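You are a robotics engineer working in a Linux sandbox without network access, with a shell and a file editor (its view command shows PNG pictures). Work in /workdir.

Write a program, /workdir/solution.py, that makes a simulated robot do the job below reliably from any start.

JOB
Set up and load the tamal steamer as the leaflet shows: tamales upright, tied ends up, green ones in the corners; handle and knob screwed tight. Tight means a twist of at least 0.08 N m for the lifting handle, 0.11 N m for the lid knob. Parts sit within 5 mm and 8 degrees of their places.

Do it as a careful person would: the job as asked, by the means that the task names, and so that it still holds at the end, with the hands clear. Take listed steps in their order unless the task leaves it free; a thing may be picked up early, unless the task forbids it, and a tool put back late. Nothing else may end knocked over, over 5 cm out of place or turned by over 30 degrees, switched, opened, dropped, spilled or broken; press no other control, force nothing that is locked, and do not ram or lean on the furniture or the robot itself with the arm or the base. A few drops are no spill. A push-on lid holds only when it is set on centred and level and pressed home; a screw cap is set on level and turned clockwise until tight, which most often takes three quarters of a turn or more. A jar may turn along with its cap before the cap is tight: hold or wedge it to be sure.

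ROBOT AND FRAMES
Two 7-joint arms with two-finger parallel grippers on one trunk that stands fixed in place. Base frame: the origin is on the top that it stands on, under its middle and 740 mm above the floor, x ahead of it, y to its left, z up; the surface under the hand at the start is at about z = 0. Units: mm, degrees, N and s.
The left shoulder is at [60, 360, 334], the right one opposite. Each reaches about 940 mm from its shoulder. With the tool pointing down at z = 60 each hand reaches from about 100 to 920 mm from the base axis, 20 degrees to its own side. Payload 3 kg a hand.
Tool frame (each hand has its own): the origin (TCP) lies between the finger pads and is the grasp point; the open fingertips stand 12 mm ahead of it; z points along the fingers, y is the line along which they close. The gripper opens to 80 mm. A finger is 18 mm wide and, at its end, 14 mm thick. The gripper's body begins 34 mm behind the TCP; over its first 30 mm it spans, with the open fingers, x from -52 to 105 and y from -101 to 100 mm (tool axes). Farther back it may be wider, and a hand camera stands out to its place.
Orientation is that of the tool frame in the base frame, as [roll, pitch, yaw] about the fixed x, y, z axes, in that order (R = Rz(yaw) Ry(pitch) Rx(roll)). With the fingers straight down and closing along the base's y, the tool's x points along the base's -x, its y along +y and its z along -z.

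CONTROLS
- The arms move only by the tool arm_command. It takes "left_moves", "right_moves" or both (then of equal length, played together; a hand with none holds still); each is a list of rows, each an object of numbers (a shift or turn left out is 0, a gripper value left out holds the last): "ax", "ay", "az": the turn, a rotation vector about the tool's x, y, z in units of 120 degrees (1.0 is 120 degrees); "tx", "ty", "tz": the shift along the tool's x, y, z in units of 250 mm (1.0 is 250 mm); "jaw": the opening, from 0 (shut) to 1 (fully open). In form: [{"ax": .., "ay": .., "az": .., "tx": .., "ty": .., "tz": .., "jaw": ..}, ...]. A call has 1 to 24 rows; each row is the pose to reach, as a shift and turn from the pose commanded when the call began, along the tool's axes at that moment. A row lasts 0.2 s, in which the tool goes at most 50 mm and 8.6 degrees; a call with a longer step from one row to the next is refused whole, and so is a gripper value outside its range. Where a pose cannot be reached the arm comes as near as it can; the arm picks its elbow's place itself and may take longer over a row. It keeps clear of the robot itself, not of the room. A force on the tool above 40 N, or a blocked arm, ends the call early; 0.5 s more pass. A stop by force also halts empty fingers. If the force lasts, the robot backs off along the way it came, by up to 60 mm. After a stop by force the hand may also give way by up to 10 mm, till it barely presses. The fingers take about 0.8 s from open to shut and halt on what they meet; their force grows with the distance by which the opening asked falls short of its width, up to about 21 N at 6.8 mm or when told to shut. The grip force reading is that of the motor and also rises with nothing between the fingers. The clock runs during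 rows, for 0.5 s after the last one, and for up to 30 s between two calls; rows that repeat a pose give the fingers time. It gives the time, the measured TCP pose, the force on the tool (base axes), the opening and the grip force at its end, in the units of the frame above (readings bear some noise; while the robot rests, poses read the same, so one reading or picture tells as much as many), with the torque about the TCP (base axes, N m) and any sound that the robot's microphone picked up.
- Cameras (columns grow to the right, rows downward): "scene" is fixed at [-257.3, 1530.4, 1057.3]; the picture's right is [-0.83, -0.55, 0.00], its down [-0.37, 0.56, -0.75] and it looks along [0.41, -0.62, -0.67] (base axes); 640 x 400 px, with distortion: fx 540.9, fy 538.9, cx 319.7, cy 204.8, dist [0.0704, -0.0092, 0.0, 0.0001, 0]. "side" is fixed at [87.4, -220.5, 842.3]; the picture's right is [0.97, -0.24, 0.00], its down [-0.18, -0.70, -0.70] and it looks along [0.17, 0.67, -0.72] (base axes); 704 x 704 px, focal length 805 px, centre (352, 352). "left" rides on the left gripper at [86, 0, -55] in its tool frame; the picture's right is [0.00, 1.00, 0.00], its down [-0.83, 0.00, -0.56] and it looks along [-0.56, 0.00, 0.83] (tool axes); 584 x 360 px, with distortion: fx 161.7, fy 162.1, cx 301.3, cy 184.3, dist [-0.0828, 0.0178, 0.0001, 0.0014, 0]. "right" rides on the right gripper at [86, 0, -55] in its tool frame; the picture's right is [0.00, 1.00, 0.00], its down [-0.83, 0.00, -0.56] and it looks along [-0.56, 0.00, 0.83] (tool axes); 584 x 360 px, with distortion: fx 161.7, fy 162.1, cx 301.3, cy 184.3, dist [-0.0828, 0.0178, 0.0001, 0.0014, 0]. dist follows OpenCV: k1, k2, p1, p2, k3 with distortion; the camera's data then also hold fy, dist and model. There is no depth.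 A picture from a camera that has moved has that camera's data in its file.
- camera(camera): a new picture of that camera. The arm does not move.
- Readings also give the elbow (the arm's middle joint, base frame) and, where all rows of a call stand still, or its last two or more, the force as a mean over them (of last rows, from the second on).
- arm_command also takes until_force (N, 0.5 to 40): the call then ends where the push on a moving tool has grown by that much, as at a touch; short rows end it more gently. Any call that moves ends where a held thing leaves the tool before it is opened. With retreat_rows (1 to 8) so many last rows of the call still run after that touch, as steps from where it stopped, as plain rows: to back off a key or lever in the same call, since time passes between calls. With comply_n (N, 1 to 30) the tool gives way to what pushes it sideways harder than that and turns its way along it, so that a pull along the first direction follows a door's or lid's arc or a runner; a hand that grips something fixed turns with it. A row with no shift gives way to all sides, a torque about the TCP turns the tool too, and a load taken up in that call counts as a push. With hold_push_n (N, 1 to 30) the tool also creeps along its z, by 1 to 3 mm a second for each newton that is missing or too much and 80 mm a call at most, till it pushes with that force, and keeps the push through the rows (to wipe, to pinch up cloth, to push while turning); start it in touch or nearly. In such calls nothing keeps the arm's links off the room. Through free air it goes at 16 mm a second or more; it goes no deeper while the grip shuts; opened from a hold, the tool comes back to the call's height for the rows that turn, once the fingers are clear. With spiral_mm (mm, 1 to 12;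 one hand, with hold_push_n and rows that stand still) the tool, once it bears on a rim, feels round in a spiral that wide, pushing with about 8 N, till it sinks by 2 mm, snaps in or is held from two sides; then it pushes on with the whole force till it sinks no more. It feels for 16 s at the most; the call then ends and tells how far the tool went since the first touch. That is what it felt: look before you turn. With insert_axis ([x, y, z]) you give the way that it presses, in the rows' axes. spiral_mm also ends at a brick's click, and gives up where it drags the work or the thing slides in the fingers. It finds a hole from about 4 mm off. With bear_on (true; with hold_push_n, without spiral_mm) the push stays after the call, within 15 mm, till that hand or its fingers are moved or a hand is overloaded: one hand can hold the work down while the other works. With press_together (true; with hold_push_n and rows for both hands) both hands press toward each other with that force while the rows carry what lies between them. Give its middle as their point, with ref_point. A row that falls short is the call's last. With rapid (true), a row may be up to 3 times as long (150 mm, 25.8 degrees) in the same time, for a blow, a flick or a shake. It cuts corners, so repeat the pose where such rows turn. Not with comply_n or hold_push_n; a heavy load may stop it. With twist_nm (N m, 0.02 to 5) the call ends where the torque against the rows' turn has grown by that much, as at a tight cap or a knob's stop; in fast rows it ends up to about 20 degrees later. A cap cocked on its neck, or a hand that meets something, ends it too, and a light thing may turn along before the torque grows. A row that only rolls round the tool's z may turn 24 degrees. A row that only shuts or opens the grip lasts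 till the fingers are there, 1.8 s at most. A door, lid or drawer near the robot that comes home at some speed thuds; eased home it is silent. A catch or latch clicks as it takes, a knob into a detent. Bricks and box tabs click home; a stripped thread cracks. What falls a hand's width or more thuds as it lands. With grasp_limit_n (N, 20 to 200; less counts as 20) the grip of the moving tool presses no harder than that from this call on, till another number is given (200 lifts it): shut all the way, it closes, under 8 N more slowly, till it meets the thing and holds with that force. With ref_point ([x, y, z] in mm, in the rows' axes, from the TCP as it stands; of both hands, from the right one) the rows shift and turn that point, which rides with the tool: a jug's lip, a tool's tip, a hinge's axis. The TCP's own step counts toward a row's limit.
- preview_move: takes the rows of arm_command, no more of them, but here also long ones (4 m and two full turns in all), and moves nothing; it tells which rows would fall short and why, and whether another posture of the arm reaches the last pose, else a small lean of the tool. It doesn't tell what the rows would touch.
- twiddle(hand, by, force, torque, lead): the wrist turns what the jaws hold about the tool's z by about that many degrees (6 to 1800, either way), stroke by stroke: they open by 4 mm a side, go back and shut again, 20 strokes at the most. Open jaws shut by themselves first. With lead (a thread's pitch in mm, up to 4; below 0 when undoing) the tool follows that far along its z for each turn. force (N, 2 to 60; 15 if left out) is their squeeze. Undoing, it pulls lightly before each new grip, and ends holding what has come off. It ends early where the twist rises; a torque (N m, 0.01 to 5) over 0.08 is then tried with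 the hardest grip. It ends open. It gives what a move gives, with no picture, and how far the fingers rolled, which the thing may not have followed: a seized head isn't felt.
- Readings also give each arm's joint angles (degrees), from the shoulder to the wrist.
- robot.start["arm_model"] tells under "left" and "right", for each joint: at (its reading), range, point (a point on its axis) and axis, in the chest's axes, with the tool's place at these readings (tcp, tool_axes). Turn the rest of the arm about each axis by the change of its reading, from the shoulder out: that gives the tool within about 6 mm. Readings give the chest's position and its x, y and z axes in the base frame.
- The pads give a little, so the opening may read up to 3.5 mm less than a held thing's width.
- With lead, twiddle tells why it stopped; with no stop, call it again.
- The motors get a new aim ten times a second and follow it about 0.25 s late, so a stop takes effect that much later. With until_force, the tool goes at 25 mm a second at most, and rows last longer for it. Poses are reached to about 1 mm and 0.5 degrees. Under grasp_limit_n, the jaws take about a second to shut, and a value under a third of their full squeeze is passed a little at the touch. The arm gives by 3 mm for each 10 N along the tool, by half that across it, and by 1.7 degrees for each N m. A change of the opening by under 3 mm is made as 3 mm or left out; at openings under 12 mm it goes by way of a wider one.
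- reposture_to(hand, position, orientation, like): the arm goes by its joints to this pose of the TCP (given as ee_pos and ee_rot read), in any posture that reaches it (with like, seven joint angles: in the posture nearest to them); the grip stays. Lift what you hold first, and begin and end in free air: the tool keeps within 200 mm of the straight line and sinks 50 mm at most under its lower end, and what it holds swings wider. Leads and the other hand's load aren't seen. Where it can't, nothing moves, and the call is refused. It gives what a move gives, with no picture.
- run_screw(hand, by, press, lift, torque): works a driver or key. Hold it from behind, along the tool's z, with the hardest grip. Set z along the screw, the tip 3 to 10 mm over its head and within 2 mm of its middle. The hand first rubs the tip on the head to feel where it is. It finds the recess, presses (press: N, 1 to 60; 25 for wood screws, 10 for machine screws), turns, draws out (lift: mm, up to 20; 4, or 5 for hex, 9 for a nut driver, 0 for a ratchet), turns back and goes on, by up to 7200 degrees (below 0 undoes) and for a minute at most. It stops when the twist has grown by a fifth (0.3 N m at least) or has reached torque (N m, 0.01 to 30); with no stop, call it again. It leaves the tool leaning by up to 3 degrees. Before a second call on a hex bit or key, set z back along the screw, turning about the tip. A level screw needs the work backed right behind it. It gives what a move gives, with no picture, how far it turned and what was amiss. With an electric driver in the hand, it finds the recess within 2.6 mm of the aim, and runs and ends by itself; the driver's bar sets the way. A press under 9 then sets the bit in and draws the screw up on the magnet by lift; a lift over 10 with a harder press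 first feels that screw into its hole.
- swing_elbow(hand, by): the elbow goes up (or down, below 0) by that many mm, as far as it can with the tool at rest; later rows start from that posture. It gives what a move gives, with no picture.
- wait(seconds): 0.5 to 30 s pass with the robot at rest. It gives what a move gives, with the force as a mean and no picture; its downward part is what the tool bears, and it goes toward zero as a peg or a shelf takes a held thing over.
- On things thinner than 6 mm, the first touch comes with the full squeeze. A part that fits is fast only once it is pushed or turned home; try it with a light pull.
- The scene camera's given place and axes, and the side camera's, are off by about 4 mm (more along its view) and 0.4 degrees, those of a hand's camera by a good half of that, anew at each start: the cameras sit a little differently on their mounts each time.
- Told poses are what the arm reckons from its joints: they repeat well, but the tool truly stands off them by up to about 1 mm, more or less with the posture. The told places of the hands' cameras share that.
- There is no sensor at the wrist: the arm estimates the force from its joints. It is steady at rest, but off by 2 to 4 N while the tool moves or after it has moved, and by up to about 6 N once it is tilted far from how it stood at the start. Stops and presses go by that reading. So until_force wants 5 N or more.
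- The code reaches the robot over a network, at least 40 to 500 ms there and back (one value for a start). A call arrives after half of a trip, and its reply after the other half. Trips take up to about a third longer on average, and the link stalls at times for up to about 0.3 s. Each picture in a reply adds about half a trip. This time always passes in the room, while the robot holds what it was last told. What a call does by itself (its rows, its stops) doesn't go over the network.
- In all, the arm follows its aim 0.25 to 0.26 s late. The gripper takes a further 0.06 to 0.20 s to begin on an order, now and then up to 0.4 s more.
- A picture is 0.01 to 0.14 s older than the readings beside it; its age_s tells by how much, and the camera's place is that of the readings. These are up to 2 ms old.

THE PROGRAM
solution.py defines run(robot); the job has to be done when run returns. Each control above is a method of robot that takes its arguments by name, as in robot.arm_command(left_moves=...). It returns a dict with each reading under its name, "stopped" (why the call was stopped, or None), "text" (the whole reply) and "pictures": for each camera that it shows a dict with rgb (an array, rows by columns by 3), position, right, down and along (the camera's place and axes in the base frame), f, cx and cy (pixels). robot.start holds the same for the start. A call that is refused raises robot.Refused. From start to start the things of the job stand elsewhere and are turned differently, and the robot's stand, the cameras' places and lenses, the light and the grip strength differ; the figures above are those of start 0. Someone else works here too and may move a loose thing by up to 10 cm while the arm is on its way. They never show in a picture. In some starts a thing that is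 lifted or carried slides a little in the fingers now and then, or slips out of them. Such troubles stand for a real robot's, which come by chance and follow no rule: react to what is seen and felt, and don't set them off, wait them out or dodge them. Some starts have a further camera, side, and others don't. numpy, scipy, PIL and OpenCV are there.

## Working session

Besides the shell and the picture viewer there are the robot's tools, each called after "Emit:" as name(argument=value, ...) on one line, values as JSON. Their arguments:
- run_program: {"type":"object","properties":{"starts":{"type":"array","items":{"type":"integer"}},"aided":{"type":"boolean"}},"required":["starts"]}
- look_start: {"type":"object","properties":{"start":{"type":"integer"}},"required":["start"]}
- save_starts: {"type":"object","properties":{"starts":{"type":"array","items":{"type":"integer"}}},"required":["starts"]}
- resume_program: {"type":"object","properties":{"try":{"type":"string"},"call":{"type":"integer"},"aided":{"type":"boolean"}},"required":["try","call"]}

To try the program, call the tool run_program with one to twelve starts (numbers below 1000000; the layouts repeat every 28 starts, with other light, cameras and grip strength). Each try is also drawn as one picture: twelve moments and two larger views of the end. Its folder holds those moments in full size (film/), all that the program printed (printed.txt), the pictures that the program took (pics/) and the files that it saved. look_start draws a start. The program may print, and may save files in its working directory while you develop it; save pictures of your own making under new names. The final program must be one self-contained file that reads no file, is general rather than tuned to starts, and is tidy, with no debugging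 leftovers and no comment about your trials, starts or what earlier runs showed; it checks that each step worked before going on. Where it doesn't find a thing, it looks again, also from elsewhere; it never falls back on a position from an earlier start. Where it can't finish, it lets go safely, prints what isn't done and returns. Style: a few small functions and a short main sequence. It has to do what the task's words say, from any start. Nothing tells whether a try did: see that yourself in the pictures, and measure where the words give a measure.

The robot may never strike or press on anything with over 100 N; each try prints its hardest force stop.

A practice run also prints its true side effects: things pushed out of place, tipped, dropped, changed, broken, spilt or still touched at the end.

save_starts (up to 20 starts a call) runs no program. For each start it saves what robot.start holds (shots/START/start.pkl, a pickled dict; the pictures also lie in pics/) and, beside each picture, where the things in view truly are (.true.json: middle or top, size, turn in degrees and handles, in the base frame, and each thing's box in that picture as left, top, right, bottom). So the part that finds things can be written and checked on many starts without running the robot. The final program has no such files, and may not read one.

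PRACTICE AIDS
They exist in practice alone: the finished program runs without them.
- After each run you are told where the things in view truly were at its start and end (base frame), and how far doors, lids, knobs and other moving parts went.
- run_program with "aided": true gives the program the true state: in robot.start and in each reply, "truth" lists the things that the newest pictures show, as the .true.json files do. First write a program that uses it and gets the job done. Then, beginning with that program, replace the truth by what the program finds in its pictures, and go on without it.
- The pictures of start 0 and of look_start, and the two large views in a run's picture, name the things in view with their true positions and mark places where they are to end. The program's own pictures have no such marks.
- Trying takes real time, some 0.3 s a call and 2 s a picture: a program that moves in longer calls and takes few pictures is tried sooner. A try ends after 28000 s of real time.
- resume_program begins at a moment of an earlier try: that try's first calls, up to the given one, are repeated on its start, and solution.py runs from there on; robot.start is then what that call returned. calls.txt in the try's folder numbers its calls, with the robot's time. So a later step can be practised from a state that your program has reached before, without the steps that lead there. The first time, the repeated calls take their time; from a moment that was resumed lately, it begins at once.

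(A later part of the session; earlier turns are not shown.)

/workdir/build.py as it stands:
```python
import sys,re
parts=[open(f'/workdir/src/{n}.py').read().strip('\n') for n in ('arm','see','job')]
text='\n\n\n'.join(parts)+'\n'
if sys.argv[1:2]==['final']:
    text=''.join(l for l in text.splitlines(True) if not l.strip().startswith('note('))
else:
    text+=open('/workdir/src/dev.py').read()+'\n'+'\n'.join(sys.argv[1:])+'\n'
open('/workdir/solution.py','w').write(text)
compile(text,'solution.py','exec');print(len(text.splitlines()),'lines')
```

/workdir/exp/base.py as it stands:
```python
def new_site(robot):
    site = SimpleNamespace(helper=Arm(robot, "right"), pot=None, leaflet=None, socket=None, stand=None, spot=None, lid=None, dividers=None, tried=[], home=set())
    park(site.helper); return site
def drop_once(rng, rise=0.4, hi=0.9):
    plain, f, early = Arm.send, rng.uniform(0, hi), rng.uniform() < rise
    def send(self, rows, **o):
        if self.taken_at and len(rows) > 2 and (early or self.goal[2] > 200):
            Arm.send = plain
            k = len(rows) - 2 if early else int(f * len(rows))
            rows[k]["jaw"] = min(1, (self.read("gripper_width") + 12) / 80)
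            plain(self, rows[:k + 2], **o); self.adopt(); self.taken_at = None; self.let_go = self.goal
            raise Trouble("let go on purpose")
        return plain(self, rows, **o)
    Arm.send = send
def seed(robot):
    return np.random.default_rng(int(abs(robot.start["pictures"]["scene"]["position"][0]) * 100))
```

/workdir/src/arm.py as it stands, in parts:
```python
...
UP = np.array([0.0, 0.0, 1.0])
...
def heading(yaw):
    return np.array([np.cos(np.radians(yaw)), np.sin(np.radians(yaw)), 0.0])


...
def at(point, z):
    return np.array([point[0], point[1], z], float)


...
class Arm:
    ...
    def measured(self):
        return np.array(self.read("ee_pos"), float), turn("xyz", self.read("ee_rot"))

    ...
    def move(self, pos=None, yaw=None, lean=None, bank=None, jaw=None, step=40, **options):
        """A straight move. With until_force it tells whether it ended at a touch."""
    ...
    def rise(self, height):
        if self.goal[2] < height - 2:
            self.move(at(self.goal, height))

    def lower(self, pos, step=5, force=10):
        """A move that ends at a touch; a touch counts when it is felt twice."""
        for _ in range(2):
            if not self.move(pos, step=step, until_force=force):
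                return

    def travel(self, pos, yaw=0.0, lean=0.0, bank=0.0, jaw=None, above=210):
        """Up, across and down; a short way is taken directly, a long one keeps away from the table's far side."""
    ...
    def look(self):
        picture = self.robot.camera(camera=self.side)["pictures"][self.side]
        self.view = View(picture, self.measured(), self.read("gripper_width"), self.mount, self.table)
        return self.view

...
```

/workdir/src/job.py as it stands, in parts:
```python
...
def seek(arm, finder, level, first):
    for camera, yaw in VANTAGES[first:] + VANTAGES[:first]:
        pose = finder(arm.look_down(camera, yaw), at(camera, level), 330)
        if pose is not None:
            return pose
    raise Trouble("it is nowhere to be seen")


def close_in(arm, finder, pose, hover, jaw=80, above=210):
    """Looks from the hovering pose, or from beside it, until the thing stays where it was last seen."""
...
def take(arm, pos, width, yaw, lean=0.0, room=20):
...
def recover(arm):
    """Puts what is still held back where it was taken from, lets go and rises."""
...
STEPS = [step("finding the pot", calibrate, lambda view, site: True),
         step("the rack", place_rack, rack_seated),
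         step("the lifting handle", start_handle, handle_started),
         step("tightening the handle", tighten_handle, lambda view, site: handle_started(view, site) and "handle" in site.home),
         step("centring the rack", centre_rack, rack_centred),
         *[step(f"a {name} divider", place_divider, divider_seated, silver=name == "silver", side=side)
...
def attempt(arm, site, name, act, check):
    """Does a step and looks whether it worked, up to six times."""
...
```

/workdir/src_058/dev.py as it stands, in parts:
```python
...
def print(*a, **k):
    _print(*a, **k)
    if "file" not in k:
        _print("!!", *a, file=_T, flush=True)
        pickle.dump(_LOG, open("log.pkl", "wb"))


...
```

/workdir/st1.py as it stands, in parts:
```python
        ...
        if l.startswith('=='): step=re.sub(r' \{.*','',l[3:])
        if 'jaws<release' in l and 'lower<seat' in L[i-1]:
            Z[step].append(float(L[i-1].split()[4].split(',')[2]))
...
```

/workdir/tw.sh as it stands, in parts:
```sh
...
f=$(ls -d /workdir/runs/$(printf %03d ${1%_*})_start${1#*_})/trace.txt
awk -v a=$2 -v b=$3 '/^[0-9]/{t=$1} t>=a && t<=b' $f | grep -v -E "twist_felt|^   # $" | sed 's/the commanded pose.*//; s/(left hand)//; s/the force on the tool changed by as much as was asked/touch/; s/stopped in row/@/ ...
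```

Emit:
run_program(starts=[112,113,114,115,116,117,118,119,120,121,122,123])

```text
start 112: the program ran to its end; ended at 1386 s after 704 calls; force stops 0; side effects: none; picture: runs/068_start112/film.png
truly, at the start (base frame, mm): tamal steamer pot middle [358.0, 552.0, 49.0], turned -101.0 degrees; steaming rack middle [178.0, 944.0, 25.0], turned -111.0 degrees; silver divider middle [340.0, 734.0, 33.0], turned 0.0 degrees; red divider middle [340.0, 802.0, 33.0], turned 0.0 degrees; silver divider middle [340.0, 700.0, 33.0], turned 0.0 degrees; red divider middle [340.0, 768.0, 33.0], turned 0.0 degrees; banana-leaf tamal middle [378.0, 365.0, 28.0], turned -93.0 degrees; banana-leaf tamal middle [379.0, 300.0, 28.0], turned -88.0 degrees; banana-leaf tamal middle [380.0, 227.0, 28.0], turned -91.0 degrees; banana-leaf tamal middle [380.0, 161.0, 28.0], turned -86.0 degrees; corn-husk tamal middle [243.0, 369.0, 28.0], turned -87.0 degrees; corn-husk tamal middle [244.0, 295.0, 28.0], turned -92.0 degrees; corn-husk tamal middle [245.0, 228.0, 28.0], turned -89.0 degrees; corn-husk tamal middle [245.0, 153.0, 28.0], turned -94.0 degrees; domed steamer lid middle [491.0, 951.0, 34.0], turned -107.0 degrees; lifting handle middle [195.0, 780.0, 39.0], turned -90.0 degrees
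truly, at the end (base frame, mm): tamal steamer pot middle [359.0, 549.0, 49.0], turned -101.0 degrees; steaming rack middle [359.0, 549.0, 29.0], turned -154.0 degrees; silver divider middle [336.0, 553.0, 51.0], turned 79.0 degrees; red divider middle [364.0, 572.0, 51.0], turned -11.0 degrees; silver divider middle [382.0, 544.0, 51.0], turned 79.0 degrees; red divider middle [355.0, 526.0, 51.0], turned -11.0 degrees; corn-husk tamal middle [404.0, 540.0, 73.0], turned -101.0 degrees; corn-husk tamal middle [350.0, 501.0, 73.0], turned -56.0 degrees; corn-husk tamal middle [368.0, 594.0, 73.0], turned -12.0 degrees; corn-husk tamal middle [310.0, 558.0, 73.0], turned -101.0 degrees; domed steamer lid middle [358.0, 551.0, 124.0], turned -109.0 degrees; lifting handle middle [359.0, 549.0, 81.0], turned -102.0 degrees; lid knob middle [358.0, 551.0, 162.0], turned -36.0 degrees; leaflet middle [635.0, 572.0, 133.0], turned -88.0 degrees; tamal board middle [318.0, 262.0, 7.0], turned -90.0 degrees; border tile middle [455.0, -139.0, 13.0], turned -177.0 degrees
Trouble with a corn tamal: it slipped out of the fingers.
Trouble with a corn tamal: it slipped out of the fingers.
The steamer is set up and loaded.

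start 113: the program ran to its end; ended at 1099 s after 710 calls; force stops 0; side effects: none; picture: runs/068_start113/film.png
truly, at the start (base frame, mm): tamal steamer pot middle [337.0, 556.0, 49.0], turned -89.0 degrees; steaming rack middle [153.0, 919.0, 25.0], turned -79.0 degrees; silver divider middle [340.0, 734.0, 33.0], turned 0.0 degrees; red divider middle [340.0, 802.0, 33.0], turned 0.0 degrees; silver divider middle [340.0, 700.0, 33.0], turned 0.0 degrees; red divider middle [340.0, 768.0, 33.0], turned 0.0 degrees; banana-leaf tamal middle [402.0, 359.0, 28.0], turned -100.0 degrees; banana-leaf tamal middle [394.0, 294.0, 28.0], turned -95.0 degrees; banana-leaf tamal middle [385.0, 222.0, 28.0], turned -98.0 degrees; banana-leaf tamal middle [377.0, 157.0, 28.0], turned -93.0 degrees; corn-husk tamal middle [268.0, 381.0, 28.0], turned -94.0 degrees; corn-husk tamal middle [259.0, 307.0, 28.0], turned -99.0 degrees; corn-husk tamal middle [251.0, 240.0, 28.0], turned -96.0 degrees; corn-husk tamal middle [242.0, 166.0, 28.0], turned -101.0 degrees; domed steamer lid middle [515.0, 949.0, 34.0], turned -86.0 degrees; lifting handle middle [195.0, 780.0, 39.0], turned -90.0 degrees
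truly, at the end (base frame, mm): tamal steamer pot middle [337.0, 558.0, 49.0], turned -89.0 degrees; steaming rack middle [338.0, 558.0, 29.0], turned -122.0 degrees; silver divider middle [313.0, 558.0, 51.0], turned 91.0 degrees; red divider middle [337.0, 581.0, 51.0], turned 2.0 degrees; silver divider middle [360.0, 559.0, 51.0], turned 91.0 degrees; red divider middle [338.0, 535.0, 51.0], turned 1.0 degrees; banana-leaf tamal middle [384.0, 513.0, 73.0], turned -89.0 degrees; banana-leaf tamal middle [293.0, 511.0, 73.0], turned -88.0 degrees; banana-leaf tamal middle [382.0, 606.0, 73.0], turned -88.0 degrees; banana-leaf tamal middle [291.0, 602.0, 73.0], turned -89.0 degrees; corn-husk tamal middle [385.0, 561.0, 73.0], turned -89.0 degrees; corn-husk tamal middle [337.0, 510.0, 73.0], turned 2.0 degrees; corn-husk tamal middle [334.0, 607.0, 73.0], turned 1.0 degrees; corn-husk tamal middle [289.0, 558.0, 73.0], turned -88.0 degrees; domed steamer lid middle [337.0, 559.0, 124.0], turned -101.0 degrees; lifting handle middle [338.0, 558.0, 81.0], turned -99.0 degrees
Trouble with the lid: it does not go into its place.
The steamer is set up and loaded.

start 114: the program ran to its end; ended at 1171 s after 667 calls; force stops 0; side effects: none; picture: runs/068_start114/film.png
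truly, at the start (base frame, mm): tamal steamer pot middle [303.0, 570.0, 49.0], turned -94.0 degrees; steaming rack middle [141.0, 923.0, 25.0], turned -125.0 degrees; silver divider middle [340.0, 734.0, 33.0], turned 0.0 degrees; red divider middle [340.0, 802.0, 33.0], turned 0.0 degrees; silver divider middle [340.0, 700.0, 33.0], turned 0.0 degrees; red divider middle [340.0, 768.0, 33.0], turned 0.0 degrees; banana-leaf tamal middle [368.0, 403.0, 28.0], turned -90.0 degrees; banana-leaf tamal middle [372.0, 337.0, 28.0], turned -85.0 degrees; banana-leaf tamal middle [375.0, 265.0, 28.0], turned -88.0 degrees; banana-leaf tamal middle [378.0, 199.0, 28.0], turned -83.0 degrees; corn-husk tamal middle [233.0, 401.0, 28.0], turned -84.0 degrees; corn-husk tamal middle [237.0, 327.0, 28.0], turned -89.0 degrees; corn-husk tamal middle [240.0, 260.0, 28.0], turned -86.0 degrees; corn-husk tamal middle [244.0, 185.0, 28.0], turned -91.0 degrees; domed steamer lid middle [530.0, 940.0, 34.0], turned -71.0 degrees; lifting handle middle [195.0, 780.0, 39.0], turned -90.0 degrees
truly, at the end (base frame, mm): tamal steamer pot middle [304.0, 570.0, 49.0], turned -94.0 degrees; steaming rack middle [304.0, 569.0, 29.0], turned -167.0 degrees; silver divider middle [280.0, 571.0, 51.0], turned 86.0 degrees; red divider middle [304.0, 593.0, 51.0], turned -4.0 degrees; silver divider middle [327.0, 568.0, 51.0], turned 86.0 degrees; red divider middle [302.0, 546.0, 51.0], turned -4.0 degrees; banana-leaf tamal middle [346.0, 520.0, 73.0], turned -94.0 degrees; banana-leaf tamal middle [254.0, 528.0, 73.0], turned -94.0 degrees; banana-leaf tamal middle [350.0, 612.0, 73.0], turned -94.0 degrees; banana-leaf tamal middle [261.0, 619.0, 73.0], turned -93.0 degrees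; corn-husk tamal middle [350.0, 566.0, 73.0], turned -93.0 degrees; corn-husk tamal middle [300.0, 520.0, 73.0], turned -3.0 degrees; corn-husk tamal middle [307.0, 617.0, 73.0], turned -3.0 degrees; corn-husk tamal middle [255.0, 573.0, 73.0], turned -94.0 degrees; domed steamer lid middle [305.0, 571.0, 124.0], turned -90.0 degrees; lifting handle middle [304.0, 569.0, 81.0], turned -92.0 degrees
Trouble with a green tamal: the tamal does not hang in the fingers as it should.
The steamer is set up and loaded.

start 115: the program ran to its end; ended at 1166 s after 706 calls; force stops 0; side effects: none; picture: runs/068_start115/film.png
truly, at the start (base frame, mm): tamal steamer pot middle [356.0, 555.0, 49.0], turned -88.0 degrees; steaming rack middle [220.0, 939.0, 25.0], turned -105.0 degrees; silver divider middle [340.0, 734.0, 33.0], turned 0.0 degrees; red divider middle [340.0, 802.0, 33.0], turned 0.0 degrees; silver divider middle [340.0, 700.0, 33.0], turned 0.0 degrees; red divider middle [340.0, 768.0, 33.0], turned 0.0 degrees; banana-leaf tamal middle [409.0, 370.0, 28.0], turned -95.0 degrees; banana-leaf tamal middle [407.0, 304.0, 28.0], turned -90.0 degrees; banana-leaf tamal middle [405.0, 231.0, 28.0], turned -93.0 degrees; banana-leaf tamal middle [403.0, 166.0, 28.0], turned -88.0 degrees; corn-husk tamal middle [274.0, 379.0, 28.0], turned -89.0 degrees; corn-husk tamal middle [272.0, 304.0, 28.0], turned -94.0 degrees; corn-husk tamal middle [270.0, 237.0, 28.0], turned -91.0 degrees; corn-husk tamal middle [268.0, 163.0, 28.0], turned -96.0 degrees; domed steamer lid middle [448.0, 933.0, 34.0], turned -95.0 degrees; lifting handle middle [195.0, 780.0, 39.0], turned -90.0 degrees
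truly, at the end (base frame, mm): tamal steamer pot middle [356.0, 555.0, 49.0], turned -88.0 degrees; steaming rack middle [356.0, 554.0, 29.0], turned -162.0 degrees; silver divider middle [332.0, 553.0, 51.0], turned 92.0 degrees; red divider middle [355.0, 578.0, 51.0], turned 2.0 degrees; silver divider middle [379.0, 555.0, 51.0], turned 92.0 degrees; red divider middle [357.0, 531.0, 51.0], turned 2.0 degrees; banana-leaf tamal middle [402.0, 510.0, 73.0], turned -87.0 degrees; banana-leaf tamal middle [313.0, 506.0, 73.0], turned -88.0 degrees; banana-leaf tamal middle [399.0, 599.0, 73.0], turned -88.0 degrees; banana-leaf tamal middle [309.0, 595.0, 73.0], turned -88.0 degrees; corn-husk tamal middle [403.0, 554.0, 73.0], turned -88.0 degrees; corn-husk tamal middle [359.0, 505.0, 73.0], turned 2.0 degrees; corn-husk tamal middle [356.0, 599.0, 73.0], turned 2.0 degrees; corn-husk tamal middle [307.0, 553.0, 73.0], turned -87.0 degrees; domed steamer lid middle [357.0, 554.0, 124.0], turned -94.0 degrees; lifting handle middle [356.0, 554.0, 81.0], turned -116.0 degrees
Trouble with a green tamal: the grip missed.
Trouble with a green tamal: the tamal does not hang in the fingers as it should.
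The steamer is set up and loaded.

start 116: the program ran to its end; ended at 1279 s after 702 calls; force stops 1, the hardest at 40 N; side effects: none; picture: runs/068_start116/film.png
truly, at the start (base frame, mm): tamal steamer pot middle [298.0, 534.0, 49.0], turned -88.0 degrees; steaming rack middle [258.0, 927.0, 25.0], turned -94.0 degrees; silver divider middle [340.0, 734.0, 33.0], turned 0.0 degrees; red divider middle [340.0, 802.0, 33.0], turned 0.0 degrees; silver divider middle [340.0, 700.0, 33.0], turned 0.0 degrees; red divider middle [340.0, 768.0, 33.0], turned 0.0 degrees; banana-leaf tamal middle [401.0, 339.0, 28.0], turned -104.0 degrees; banana-leaf tamal middle [388.0, 274.0, 28.0], turned -99.0 degrees; banana-leaf tamal middle [375.0, 203.0, 28.0], turned -102.0 degrees; banana-leaf tamal middle [362.0, 139.0, 28.0], turned -97.0 degrees; corn-husk tamal middle [269.0, 370.0, 28.0], turned -98.0 degrees; corn-husk tamal middle [255.0, 297.0, 28.0], turned -103.0 degrees; corn-husk tamal middle [242.0, 231.0, 28.0], turned -100.0 degrees; corn-husk tamal middle [228.0, 158.0, 28.0], turned -105.0 degrees; domed steamer lid middle [490.0, 932.0, 34.0], turned -100.0 degrees; lifting handle middle [195.0, 780.0, 39.0], turned -90.0 degrees
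truly, at the end (base frame, mm): tamal steamer pot middle [300.0, 531.0, 49.0], turned -88.0 degrees; steaming rack middle [300.0, 530.0, 29.0], turned -138.0 degrees; silver divider middle [277.0, 529.0, 51.0], turned 92.0 degrees; red divider middle [300.0, 554.0, 51.0], turned 2.0 degrees; silver divider middle [324.0, 531.0, 51.0], turned 92.0 degrees; red divider middle [301.0, 506.0, 51.0], turned 2.0 degrees; banana-leaf tamal middle [346.0, 486.0, 73.0], turned -88.0 degrees; banana-leaf tamal middle [254.0, 484.0, 73.0], turned -88.0 degrees; banana-leaf tamal middle [344.0, 577.0, 73.0], turned -89.0 degrees; banana-leaf tamal middle [253.0, 574.0, 73.0], turned -88.0 degrees; corn-husk tamal middle [347.0, 532.0, 73.0], turned -88.0 degrees; corn-husk tamal middle [301.0, 481.0, 73.0], turned 2.0 degrees; corn-husk tamal middle [298.0, 575.0, 73.0], turned 2.0 degrees; corn-husk tamal middle [249.0, 529.0, 73.0], turned -88.0 degrees; domed steamer lid middle [300.0, 530.0, 124.0], turned -110.0 degrees; lifting handle middle [300.0, 530.0, 81.0], turned -99.0 degrees
Trouble with a green tamal: the fingers met something.
Trouble with a green tamal: it slipped out of the fingers.
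The steamer is set up and loaded.

start 117: the program ran to its end; ended at 1414 s after 885 calls; force stops 0; side effects: none; picture: runs/068_start117/film.png
truly, at the start (base frame, mm): tamal steamer pot middle [340.0, 562.0, 49.0], turned -87.0 degrees; steaming rack middle [239.0, 919.0, 25.0], turned -101.0 degrees; silver divider middle [340.0, 734.0, 33.0], turned 0.0 degrees; red divider middle [340.0, 802.0, 33.0], turned 0.0 degrees; silver divider middle [340.0, 700.0, 33.0], turned 0.0 degrees; red divider middle [340.0, 768.0, 33.0], turned 0.0 degrees; banana-leaf tamal middle [393.0, 348.0, 28.0], turned -108.0 degrees; banana-leaf tamal middle [377.0, 284.0, 28.0], turned -103.0 degrees; banana-leaf tamal middle [358.0, 214.0, 28.0], turned -106.0 degrees; banana-leaf tamal middle [341.0, 150.0, 28.0], turned -101.0 degrees; corn-husk tamal middle [264.0, 387.0, 28.0], turned -102.0 degrees; corn-husk tamal middle [245.0, 315.0, 28.0], turned -107.0 degrees; corn-husk tamal middle [228.0, 250.0, 28.0], turned -104.0 degrees; corn-husk tamal middle [209.0, 178.0, 28.0], turned -109.0 degrees; domed steamer lid middle [466.0, 969.0, 34.0], turned -110.0 degrees; lifting handle middle [195.0, 780.0, 39.0], turned -90.0 degrees
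truly, at the end (base frame, mm): tamal steamer pot middle [343.0, 573.0, 49.0], turned -91.0 degrees; steaming rack middle [342.0, 573.0, 29.0], turned -142.0 degrees; silver divider middle [320.0, 574.0, 51.0], turned 89.0 degrees; red divider middle [344.0, 597.0, 51.0], turned -1.0 degrees; silver divider middle [367.0, 573.0, 51.0], turned 89.0 degrees; red divider middle [343.0, 551.0, 51.0], turned -1.0 degrees; banana-leaf tamal middle [388.0, 526.0, 73.0], turned -90.0 degrees; banana-leaf tamal middle [299.0, 619.0, 73.0], turned -90.0 degrees; corn-husk tamal middle [392.0, 573.0, 73.0], turned -91.0 degrees; corn-husk tamal middle [342.0, 527.0, 73.0], turned -1.0 degrees; corn-husk tamal middle [344.0, 623.0, 73.0], turned -1.0 degrees; corn-husk tamal middle [295.0, 575.0, 73.0], turned -91.0 degrees; domed steamer lid middle [343.0, 574.0, 124.0], turned 99.0 degrees; lifting handle middle [342.0, 573.0, 81.0], turned -97.0 degrees; lid knob middle [343.0, 574.0, 162.0], turned 144.0 degrees; leaflet middle [613.0, 424.0, 133.0], turned -90.0 degrees
Trouble with the lid: it does not go into its place.
Trouble with the lid: it does not go into its place.
Trouble with the lid: it does not go into its place.
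Not done: tightening the knob

start 118: the program ran to its end; ended at 1712 s after 1050 calls; force stops 1, the hardest at 43 N; side effects: none; picture: runs/068_start118/film.png
truly, at the start (base frame, mm): tamal steamer pot middle [354.0, 587.0, 49.0], turned -90.0 degrees; steaming rack middle [268.0, 967.0, 25.0], turned -70.0 degrees; silver divider middle [340.0, 734.0, 33.0], turned 0.0 degrees; red divider middle [340.0, 802.0, 33.0], turned 0.0 degrees; silver divider middle [340.0, 700.0, 33.0], turned 0.0 degrees; red divider middle [340.0, 768.0, 33.0], turned 0.0 degrees; banana-leaf tamal middle [411.0, 335.0, 28.0], turned -115.0 degrees; banana-leaf tamal middle [386.0, 274.0, 28.0], turned -110.0 degrees; banana-leaf tamal middle [359.0, 207.0, 28.0], turned -113.0 degrees; banana-leaf tamal middle [334.0, 146.0, 28.0], turned -108.0 degrees; corn-husk tamal middle [288.0, 391.0, 28.0], turned -109.0 degrees; corn-husk tamal middle [260.0, 322.0, 28.0], turned -114.0 degrees; corn-husk tamal middle [234.0, 259.0, 28.0], turned -111.0 degrees; corn-husk tamal middle [206.0, 191.0, 28.0], turned -116.0 degrees; domed steamer lid middle [490.0, 952.0, 34.0], turned -97.0 degrees; lifting handle middle [195.0, 780.0, 39.0], turned -90.0 degrees
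truly, at the end (base frame, mm): tamal steamer pot middle [354.0, 587.0, 49.0], turned -92.0 degrees; steaming rack middle [354.0, 587.0, 29.0], turned -116.0 degrees; silver divider middle [331.0, 587.0, 51.0], turned -92.0 degrees; red divider middle [355.0, 610.0, 51.0], turned -1.0 degrees; silver divider middle [378.0, 586.0, 51.0], turned -92.0 degrees; red divider middle [354.0, 563.0, 51.0], turned -1.0 degrees; banana-leaf tamal middle [397.0, 540.0, 73.0], turned -91.0 degrees; banana-leaf tamal middle [308.0, 542.0, 73.0], turned -92.0 degrees; banana-leaf tamal middle [401.0, 630.0, 73.0], turned -92.0 degrees; banana-leaf tamal middle [309.0, 631.0, 73.0], turned -91.0 degrees; corn-husk tamal middle [402.0, 585.0, 73.0], turned -91.0 degrees; corn-husk tamal middle [354.0, 537.0, 73.0], turned -1.0 degrees; corn-husk tamal middle [354.0, 634.0, 73.0], turned -1.0 degrees; corn-husk tamal middle [304.0, 589.0, 73.0], turned -91.0 degrees; domed steamer lid middle [355.0, 586.0, 124.0], turned -108.0 degrees; lifting handle middle [354.0, 587.0, 81.0], turned -100.0 degrees
Trouble with a silver divider: it does not go into its place.
Trouble with a silver divider: it does not go into its place.
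The steamer is set up and loaded.

start 119: the program ran to its end; ended at 7217 s after 4385 calls; force stops 1, the hardest at 40 N; side effects: none; picture: runs/068_start119/film.png
truly, at the start (base frame, mm): tamal steamer pot middle [299.0, 551.0, 49.0], turned -89.0 degrees; steaming rack middle [199.0, 957.0, 25.0], turned -116.0 degrees; silver divider middle [340.0, 734.0, 33.0], turned 0.0 degrees; red divider middle [340.0, 802.0, 33.0], turned 0.0 degrees; silver divider middle [340.0, 700.0, 33.0], turned 0.0 degrees; red divider middle [340.0, 768.0, 33.0], turned 0.0 degrees; banana-leaf tamal middle [353.0, 377.0, 28.0], turned -91.0 degrees; banana-leaf tamal middle [356.0, 312.0, 28.0], turned -86.0 degrees; banana-leaf tamal middle [358.0, 239.0, 28.0], turned -89.0 degrees; banana-leaf tamal middle [361.0, 174.0, 28.0], turned -84.0 degrees; corn-husk tamal middle [218.0, 377.0, 28.0], turned -85.0 degrees; corn-husk tamal middle [221.0, 303.0, 28.0], turned -90.0 degrees; corn-husk tamal middle [223.0, 236.0, 28.0], turned -87.0 degrees; corn-husk tamal middle [226.0, 162.0, 28.0], turned -92.0 degrees; domed steamer lid middle [523.0, 943.0, 34.0], turned -71.0 degrees; lifting handle middle [195.0, 780.0, 39.0], turned -90.0 degrees
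truly, at the end (base frame, mm): tamal steamer pot middle [301.0, 555.0, 49.0], turned -90.0 degrees; steaming rack middle [302.0, 555.0, 29.0], turned -150.0 degrees; silver divider middle [278.0, 557.0, 51.0], turned 90.0 degrees; red divider middle [302.0, 581.0, 51.0], turned 0.0 degrees; silver divider middle [325.0, 557.0, 51.0], turned 90.0 degrees; red divider middle [302.0, 533.0, 51.0], turned 0.0 degrees; banana-leaf tamal middle [348.0, 509.0, 73.0], turned -90.0 degrees; banana-leaf tamal middle [255.0, 509.0, 73.0], turned -90.0 degrees; banana-leaf tamal middle [349.0, 602.0, 73.0], turned -90.0 degrees; banana-leaf tamal middle [256.0, 601.0, 73.0], turned -90.0 degrees; corn-husk tamal middle [349.0, 555.0, 73.0], turned -90.0 degrees; corn-husk tamal middle [301.0, 509.0, 73.0], turned 0.0 degrees; corn-husk tamal middle [301.0, 604.0, 73.0], turned 0.0 degrees; corn-husk tamal middle [253.0, 557.0, 73.0], turned -91.0 degrees; domed steamer lid middle [302.0, 557.0, 124.0], turned -66.0 degrees; lifting handle middle [302.0, 555.0, 81.0], turned -86.0 degrees
Trouble with the lid: it does not go into its place.
Trouble with what fell: the hand has no room where it lies.
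Trouble with what fell: the hand has no room where it lies.
Trouble with what fell: the hand has no room where it lies.
Trouble with what fell: the hand has no room where it lies.
Trouble with what fell: the hand has no room where it lies.
Trouble with what fell: the hand has no room where it lies.
Trouble with what fell: the hand has no room where it lies.
Trouble with the lid: it could not be picked up.
Trouble with what fell: the hand has no room where it lies.
Trouble with what fell: the hand has no room where it lies.
Trouble with what fell: the hand has no room where it lies.
Trouble with what fell: the hand has no room where it lies.
Trouble with what fell: the hand has no room where it lies.
Trouble with what fell: the hand has no room where it lies.
Trouble with what fell: the hand has no room where it lies.
Trouble with the lid: it could not be picked up.
The steamer is set up and loaded.

start 120: the program ran to its end; ended at 1192 s after 747 calls; force stops 0; side effects: none; picture: runs/068_start120/film.png
truly, at the start (base frame, mm): tamal steamer pot middle [369.0, 535.0, 49.0], turned -85.0 degrees; steaming rack middle [259.0, 922.0, 25.0], turned -102.0 degrees; silver divider middle [340.0, 734.0, 33.0], turned 0.0 degrees; red divider middle [340.0, 802.0, 33.0], turned 0.0 degrees; silver divider middle [340.0, 700.0, 33.0], turned 0.0 degrees; red divider middle [340.0, 768.0, 33.0], turned 0.0 degrees; banana-leaf tamal middle [384.0, 357.0, 28.0], turned -83.0 degrees; banana-leaf tamal middle [395.0, 292.0, 28.0], turned -78.0 degrees; banana-leaf tamal middle [408.0, 220.0, 28.0], turned -81.0 degrees; banana-leaf tamal middle [419.0, 156.0, 28.0], turned -76.0 degrees; corn-husk tamal middle [250.0, 338.0, 28.0], turned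 -77.0 degrees; corn-husk tamal middle [263.0, 265.0, 28.0], turned -82.0 degrees; corn-husk tamal middle [275.0, 199.0, 28.0], turned -79.0 degrees; corn-husk tamal middle [287.0, 126.0, 28.0], turned -84.0 degrees; domed steamer lid middle [519.0, 949.0, 34.0], turned -102.0 degrees; lifting handle middle [195.0, 780.0, 39.0], turned -90.0 degrees
truly, at the end (base frame, mm): tamal steamer pot middle [369.0, 538.0, 49.0], turned -85.0 degrees; steaming rack middle [367.0, 537.0, 29.0], turned -150.0 degrees; silver divider middle [345.0, 537.0, 51.0], turned 95.0 degrees; red divider middle [367.0, 562.0, 51.0], turned 5.0 degrees; silver divider middle [392.0, 541.0, 51.0], turned 95.0 degrees; red divider middle [371.0, 515.0, 51.0], turned 5.0 degrees; banana-leaf tamal middle [417.0, 495.0, 73.0], turned -85.0 degrees; banana-leaf tamal middle [327.0, 489.0, 73.0], turned -85.0 degrees; banana-leaf tamal middle [409.0, 588.0, 73.0], turned -85.0 degrees; banana-leaf tamal middle [320.0, 579.0, 73.0], turned -86.0 degrees; corn-husk tamal middle [414.0, 544.0, 73.0], turned -85.0 degrees; corn-husk tamal middle [370.0, 490.0, 73.0], turned 5.0 degrees; corn-husk tamal middle [364.0, 587.0, 73.0], turned 5.0 degrees; corn-husk tamal middle [319.0, 536.0, 73.0], turned -86.0 degrees; domed steamer lid middle [370.0, 538.0, 124.0], turned -119.0 degrees; lifting handle middle [367.0, 537.0, 81.0], turned -105.0 degrees
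Trouble with the rack: it slipped out of the fingers.
Trouble with a silver divider: it slipped out of the fingers.
Trouble with a green tamal: it slipped out of the fingers.
Trouble with the lid: it slipped out of the fingers.
The steamer is set up and loaded.

start 121: the program ran to its end; ended at 1166 s after 732 calls; force stops 0; side effects: none; picture: runs/068_start121/film.png
truly, at the start (base frame, mm): tamal steamer pot middle [369.0, 575.0, 49.0], turned -92.0 degrees; steaming rack middle [238.0, 915.0, 25.0], turned -103.0 degrees; silver divider middle [340.0, 734.0, 33.0], turned 0.0 degrees; red divider middle [340.0, 802.0, 33.0], turned 0.0 degrees; silver divider middle [340.0, 700.0, 33.0], turned 0.0 degrees; red divider middle [340.0, 768.0, 33.0], turned 0.0 degrees; banana-leaf tamal middle [361.0, 372.0, 28.0], turned -103.0 degrees; banana-leaf tamal middle [350.0, 307.0, 28.0], turned -98.0 degrees; banana-leaf tamal middle [338.0, 236.0, 28.0], turned -101.0 degrees; banana-leaf tamal middle [327.0, 171.0, 28.0], turned -96.0 degrees; corn-husk tamal middle [229.0, 400.0, 28.0], turned -97.0 degrees; corn-husk tamal middle [216.0, 326.0, 28.0], turned -102.0 degrees; corn-husk tamal middle [205.0, 260.0, 28.0], turned -99.0 degrees; corn-husk tamal middle [193.0, 187.0, 28.0], turned -104.0 degrees; domed steamer lid middle [473.0, 976.0, 34.0], turned -92.0 degrees; lifting handle middle [195.0, 780.0, 39.0], turned -90.0 degrees
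truly, at the end (base frame, mm): tamal steamer pot middle [370.0, 575.0, 49.0], turned -92.0 degrees; steaming rack middle [370.0, 575.0, 29.0], turned -142.0 degrees; silver divider middle [346.0, 577.0, 51.0], turned 88.0 degrees; red divider middle [371.0, 600.0, 51.0], turned -2.0 degrees; silver divider middle [393.0, 575.0, 51.0], turned -92.0 degrees; red divider middle [369.0, 553.0, 51.0], turned -2.0 degrees; banana-leaf tamal middle [415.0, 528.0, 73.0], turned -92.0 degrees; banana-leaf tamal middle [325.0, 532.0, 73.0], turned -92.0 degrees; banana-leaf tamal middle [418.0, 619.0, 73.0], turned -92.0 degrees; banana-leaf tamal middle [327.0, 622.0, 73.0], turned -92.0 degrees; corn-husk tamal middle [418.0, 573.0, 73.0], turned -93.0 degrees; corn-husk tamal middle [370.0, 526.0, 73.0], turned -2.0 degrees; corn-husk tamal middle [372.0, 623.0, 73.0], turned -2.0 degrees; corn-husk tamal middle [322.0, 577.0, 73.0], turned -92.0 degrees; domed steamer lid middle [371.0, 575.0, 124.0], turned -93.0 degrees; lifting handle middle [370.0, 575.0, 81.0], turned -96.0 degrees
Trouble with a green tamal: the tamal does not hang in the fingers as it should.
The steamer is set up and loaded.

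start 122: the program ran to its end; ended at 1094 s after 678 calls; force stops 0; side effects: none; picture: runs/068_start122/film.png
truly, at the start (base frame, mm): tamal steamer pot middle [310.0, 559.0, 49.0], turned -92.0 degrees; steaming rack middle [218.0, 961.0, 25.0], turned -59.0 degrees; silver divider middle [340.0, 734.0, 33.0], turned 0.0 degrees; red divider middle [340.0, 802.0, 33.0], turned 0.0 degrees; silver divider middle [340.0, 700.0, 33.0], turned 0.0 degrees; red divider middle [340.0, 768.0, 33.0], turned 0.0 degrees; banana-leaf tamal middle [347.0, 375.0, 28.0], turned -76.0 degrees; banana-leaf tamal middle [366.0, 312.0, 28.0], turned -71.0 degrees; banana-leaf tamal middle [387.0, 243.0, 28.0], turned -74.0 degrees; banana-leaf tamal middle [405.0, 180.0, 28.0], turned -69.0 degrees; corn-husk tamal middle [216.0, 341.0, 28.0], turned -70.0 degrees; corn-husk tamal middle [237.0, 270.0, 28.0], turned -75.0 degrees; corn-husk tamal middle [257.0, 206.0, 28.0], turned -72.0 degrees; corn-husk tamal middle [278.0, 134.0, 28.0], turned -77.0 degrees; domed steamer lid middle [553.0, 850.0, 34.0], turned -99.0 degrees; lifting handle middle [195.0, 780.0, 39.0], turned -90.0 degrees
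truly, at the end (base frame, mm): tamal steamer pot middle [310.0, 561.0, 49.0], turned -92.0 degrees; steaming rack middle [310.0, 563.0, 29.0], turned -103.0 degrees; silver divider middle [286.0, 563.0, 51.0], turned 88.0 degrees; red divider middle [310.0, 585.0, 51.0], turned -1.0 degrees; silver divider middle [333.0, 562.0, 51.0], turned 88.0 degrees; red divider middle [309.0, 538.0, 51.0], turned -1.0 degrees; banana-leaf tamal middle [265.0, 519.0, 73.0], turned -91.0 degrees; banana-leaf tamal middle [357.0, 608.0, 73.0], turned -91.0 degrees; banana-leaf tamal middle [266.0, 607.0, 73.0], turned -91.0 degrees; corn-husk tamal middle [358.0, 562.0, 73.0], turned -91.0 degrees; corn-husk tamal middle [307.0, 514.0, 73.0], turned -1.0 degrees; corn-husk tamal middle [309.0, 610.0, 73.0], turned -1.0 degrees; corn-husk tamal middle [262.0, 564.0, 73.0], turned -90.0 degrees; domed steamer lid middle [311.0, 562.0, 124.0], turned -125.0 degrees; lifting handle middle [310.0, 563.0, 81.0], turned -97.0 degrees; lid knob middle [311.0, 562.0, 162.0], turned -104.0 degrees
The steamer is set up and loaded.

start 123: the program ran to its end; ended at 11125 s after 6527 calls; force stops 0; side effects: none; picture: runs/068_start123/film.png
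truly, at the start (base frame, mm): tamal steamer pot middle [351.0, 567.0, 49.0], turned -87.0 degrees; steaming rack middle [228.0, 933.0, 25.0], turned -109.0 degrees; silver divider middle [340.0, 734.0, 33.0], turned 0.0 degrees; red divider middle [340.0, 802.0, 33.0], turned 0.0 degrees; silver divider middle [340.0, 700.0, 33.0], turned 0.0 degrees; red divider middle [340.0, 768.0, 33.0], turned 0.0 degrees; banana-leaf tamal middle [404.0, 348.0, 28.0], turned -90.0 degrees; banana-leaf tamal middle [408.0, 282.0, 28.0], turned -85.0 degrees; banana-leaf tamal middle [412.0, 209.0, 28.0], turned -88.0 degrees; banana-leaf tamal middle [416.0, 144.0, 28.0], turned -83.0 degrees; corn-husk tamal middle [269.0, 345.0, 28.0], turned -84.0 degrees; corn-husk tamal middle [273.0, 271.0, 28.0], turned -89.0 degrees; corn-husk tamal middle [277.0, 204.0, 28.0], turned -86.0 degrees; corn-husk tamal middle [281.0, 129.0, 28.0], turned -91.0 degrees; domed steamer lid middle [572.0, 861.0, 34.0], turned -91.0 degrees; lifting handle middle [195.0, 780.0, 39.0], turned -90.0 degrees
truly, at the end (base frame, mm): tamal steamer pot middle [352.0, 567.0, 49.0], turned -87.0 degrees; steaming rack middle [353.0, 566.0, 29.0], turned -150.0 degrees; silver divider middle [329.0, 565.0, 51.0], turned 93.0 degrees; red divider middle [351.0, 590.0, 51.0], turned 3.0 degrees; silver divider middle [376.0, 567.0, 51.0], turned -87.0 degrees; red divider middle [354.0, 543.0, 51.0], turned 3.0 degrees; banana-leaf tamal middle [399.0, 523.0, 73.0], turned -87.0 degrees; banana-leaf tamal middle [309.0, 515.0, 73.0], turned -86.0 degrees; banana-leaf tamal middle [394.0, 614.0, 73.0], turned -87.0 degrees; banana-leaf tamal middle [304.0, 609.0, 73.0], turned -87.0 degrees;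 corn-husk tamal middle [400.0, 568.0, 73.0], turned -87.0 degrees; corn-husk tamal middle [356.0, 517.0, 73.0], turned 4.0 degrees; corn-husk tamal middle [351.0, 613.0, 73.0], turned 3.0 degrees; corn-husk tamal middle [304.0, 564.0, 73.0], turned -87.0 degrees; domed steamer lid middle [574.0, 858.0, 34.0], turned -103.0 degrees; lifting handle middle [353.0, 566.0, 81.0], turned -99.0 degrees
Trouble with a red divider: it slipped out of the fingers.
Trouble with the lid: it does not go into its place.
Trouble with what fell: the hand has no room where it lies.
Trouble with what fell: the hand has no room where it lies.
Trouble with what fell: the hand has no room where it lies.
Trouble with what fell: the hand has no room where it lies.
Trouble with what fell: the hand has no room where it lies.
Trouble with what fell: the hand has no room where it lies.
Trouble with what fell: the hand has no room where it lies.
Trouble with the lid: it could not be picked up.
Trouble with what fell: the hand has no room where it lies.
Trouble with what fell: the hand has no room where it lies.
Trouble with what fell: the hand has no room where it lies.
Trouble with what fell: the hand has no room where it lies.
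Trouble with what fell: the hand has no room where it lies.
Trouble with what fell: the hand has no room where it lies.
Trouble with what fell: the hand has no room where it lies.
Trouble with the lid: it could not be picked up.
Trouble with the lid: it does not go into its place.
Trouble with what fell: the hand has no room where it lies.
Trouble with what fell: the hand has no room where it lies.
Trouble with what fell: the hand has no room where it lies.
Trouble with what fell: the hand has no room where it lies.
Trouble with what fell: the hand has no room where it lies.
Trouble with what fell: the hand has no room where it lies.
Trouble with what fell: the hand has no room where it lies.
Trouble with the lid: it could not be picked up.
Trouble with the lid: it does not go into its place.
Not done: the lid, the knob, tightening the knob
```

```bash
cd /workdir; for s in 112 113 114 115 116 117 118 119 120 121 122 123; do echo "-- $s"; awk '/^== the lid/{g=1} /^== the knob/{g=0} g' runs/068_start$s/trace.txt | grep -E "lower<seat|# close|# felt|# pot" | sed 's/ q [-0-9,]*//; s/stopped in row/@/; s/(left hand).*//; s/lower<seat//' | awk '/# close/{c2=c1;c1=$0;if($5+0==0 && $4+0<700) pot=$0; next} /# pot/{next} /# felt/{print "  ",$0;next} {print substr(pot,11), "|", $0}' | grep -v " n[2-6] .*@" | head -7 | cut -c1-130; done
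```

```text
-- 112
 [357.62, 550.65, 0.0, -10.85] | 1179 l  n15 358.0,550.7,161.4 y0 l-0 F -0.6,-0.2,-3.1 T -0.08 w 5.2 33.4 @ 15 
 [357.62, 550.65, 0.0, -10.85] | 1180 l  n1 357.6,551.0,161.2 y0 l-0 F 1.0,-0.3,1.2 T -0.12 w 5.2 33.1
      # felt 89.8
-- 113
 [337.08, 556.9, 0.0, 2.21] | 892 l  n15 337.0,557.1,168.0 y0 l-0 F 0.6,-0.4,-1.7 T -0.13 w 4.9 38.0 @ 14 
 [337.08, 556.9, 0.0, 2.21] | 903 l  n10 514.1,950.2,72.6 y-0 l-0 F -0.1,1.4,-2.2 T 0.03 w 4.9 38.2
 [337.1, 556.86, 0.0, 2.23] | 952 l  n15 337.0,557.5,161.0 y0 l-0 F 0.1,0.4,0.3 T 0.02 w 4.9 38.0
      # felt 90.3
-- 114
 [303.48, 568.99, 0.0, -3.58] | 1008 l  n15 303.5,569.2,161.4 y0 l-0 F 0.3,0.5,2.3 T 0.0 w 5.2 34.5
      # felt 90.0
-- 115
 [356.18, 554.75, 0.0, 2.47] | 1028 l  n15 356.1,554.5,161.4 y-0 l-0 F -1.4,-0.3,1.9 T 0.01 w 5.3 26.2
      # felt 90.2
-- 116
 [297.99, 531.81, 0.0, 2.34] | 1112 l  n15 298.5,531.8,161.0 y0 l0 F -0.3,0.0,-3.9 T 0.05 w 5.3 27.8 @ 15 
 [297.99, 531.81, 0.0, 2.34] | 1113 l  n1 298.0,531.4,160.9 y0 l0 F 0.4,0.3,-0.7 T -0.04 w 5.3 27.8
      # felt 89.8
-- 117
 [340.41, 566.53, 0.0, 2.1] | 949 l  n15 339.7,566.3,165.8 y0 l-0 F -1.9,-1.3,-1.9 T -0.23 w 5.3 34.7 @ 14 
 [340.41, 566.53, 0.0, 2.1] | 961 l  n10 465.4,970.1,71.7 y-0 l0 F -0.2,0.7,-3.2 T -0.14 w 5.3 35.3
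 [340.68, 566.74, 0.0, 2.09] | 1024 l  n15 340.8,566.8,167.9 y0 l0 F 0.7,0.1,-2.5 T 0.06 w 5.3 35.4 @ 13 
 [340.68, 566.74, 0.0, 2.09] | 1036 l  n10 465.6,970.7,72.2 y0 l-0 F 0.0,0.3,-2.2 T -0.21 w 5.3 35.0
 [340.49, 566.8, 0.0, 2.09] | 1099 l  n15 340.1,565.8,165.8 y0 l0 F -0.1,-0.1,-2.2 T -0.05 w 5.3 34.7 @ 15 
 [340.49, 566.8, 0.0, 2.09] | 1109 l  n10 465.5,970.9,72.5 y0 l-0 F -0.7,0.8,-2.6 T -0.14 w 5.3 35.2
 [340.58, 566.68, 0.0, 2.12] | 1145 l  n15 340.0,565.5,161.4 y0 l0 F -0.2,0.9,-2.9 T -0.07 w 5.3 35.3 @ 15 
-- 118
 [353.62, 586.85, 0.0, -0.98] | 1579 l  n15 353.6,586.7,161.6 y0 l-0 F 2.4,0.4,-2.4 T -0.08 w 5.1 36.2 @ 15 
 [353.62, 586.85, 0.0, -0.98] | 1579 l  n1 353.7,586.8,161.6 y0 l-0 F 1.7,-0.3,2.2 T -0.08 w 5.1 35.8
      # felt 90.2
-- 119
 [300.37, 553.48, 0.0, 0.19] | 908 l  n15 300.6,553.4,167.5 y-0 l0 F 0.3,0.5,-3.2 T -0.01 w 5.2 26.7 @ 14 
 [300.37, 553.48, 0.0, 0.19] | 919 l  n10 521.2,944.2,72.4 y0 l-0 F 0.3,0.6,-4.2 T -0.03 w 5.2 27.1
 [300.77, 554.02, 0.0, 0.2] | 7047 l  n15 301.0,553.6,161.3 y0 l-0 F -3.1,1.8,-1.7 T 0.04 w 5.2 27.0
      # felt 90.2
-- 120
 [367.74, 535.43, 0.0, 4.63] | 1040 l  n15 368.1,535.9,161.5 y0 l-0 F 1.2,0.1,1.6 T -0.19 w 5.1 34.2
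      # felt 89.8
-- 121
 [369.59, 575.05, 0.0, -1.98] | 962 l  n15 370.3,575.0,161.1 y-0 l0 F -2.2,-0.9,5.7 T 0.13 w 5.3 22.8
      # felt 90.0
-- 122
 [308.51, 560.61, 0.0, -0.45] | 914 l  n15 309.2,561.2,161.3 y0 l-0 F 2.5,-1.3,1.1 T 0.17 w 5.0 43.9
      # felt 89.9
-- 123
 [352.37, 566.16, 0.0, 3.07] | 935 l  n15 352.2,567.1,166.5 y0 l-0 F 0.2,-2.0,-0.5 T 0.02 w 5.0 34.5 @ 14 
 [352.37, 566.16, 0.0, 3.07] | 947 l  n10 571.8,860.1,73.2 y-0 l-0 F 0.5,-1.4,-0.2 T 0.16 w 5.0 35.6
 [352.51, 565.96, 0.0, 3.02] | 7694 l  n15 351.9,566.3,166.7 y0 l-0 F -1.1,4.3,-2.7 T -0.41 w 5.0 34.8 @ 14 
 [352.51, 565.96, 0.0, 3.02] | 7707 l  n10 573.0,858.0,72.7 y0 l0 F 2.3,2.2,-2.3 T -0.26 w 5.0 35.1
 [352.65, 565.86, 0.0, 3.04] | 11102 l  n15 352.8,566.2,166.8 y0 l-0 F 1.4,1.2,-2.3 T -0.22 w 4.8 35.3 @ 13 
 [352.65, 565.86, 0.0, 3.04] | 11115 l  n10 573.1,857.5,77.0 y-0 l-0 F 1.0,0.3,-2.7 T -0.21 w 4.8 34.8 @ 10 
```

```bash
cd /workdir && cat > exp/e25.py <<'EOF'
def _run(robot):
    arm = Arm(robot, "left"); site = new_site(robot); rng = seed(robot)
    for k in (0, 1): attempt(arm, site, *STEPS[k])
    lid = seek(arm, find_lid, 0, 0); out = []
    for n in range(10):
      try:
        T = {}
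        pot = close_in(arm, find_pot, site.pot, lambda pose: (at(pose, 215), 0)); T["pot"] = pot; T["k215"] = len(_LOG) - 1
        arm.move(at(pot, 172)); arm.look(); T["k172"] = len(_LOG) - 1
        lid = close_in(arm, find_lid, lid, lambda pose: (at(pose, 125), 0), 60); T["lid"] = lid; T["klid"] = len(_LOG) - 1
        take(arm, at(lid, 71.5), 5.2, 0); T["grasp"] = arm.measured()
        arm.rise(210); arm.look(); T["khand"] = len(_LOG) - 1
        aim = at(pot, 160) + rng.uniform(0.6, 2.0) * heading(rng.uniform(0, 360)); T["aim"] = aim
        arm.travel(aim + 30 * UP)
        arm.move(aim + 12.5 * UP, step=4); T["above"] = arm.measured()
        arm.lower(aim, step=2, force=6); T["after"] = arm.measured(); T["ok"] = arm.goal[2] < 164
        out.append(T); pickle.dump(out, open("trials.pkl", "wb"))
        arm.move(aim + 30 * UP, step=4)
        recover(arm)
      except Trouble as t:
        print(t); recover(arm)
        try: lid = seek(arm, find_lid, 0, 0)
        except Trouble: break
    print([int(T["ok"]) for T in out])
EOF
python3 build.py "$(cat exp/base.py exp/e25.py)"
```

```text
1562 lines
```

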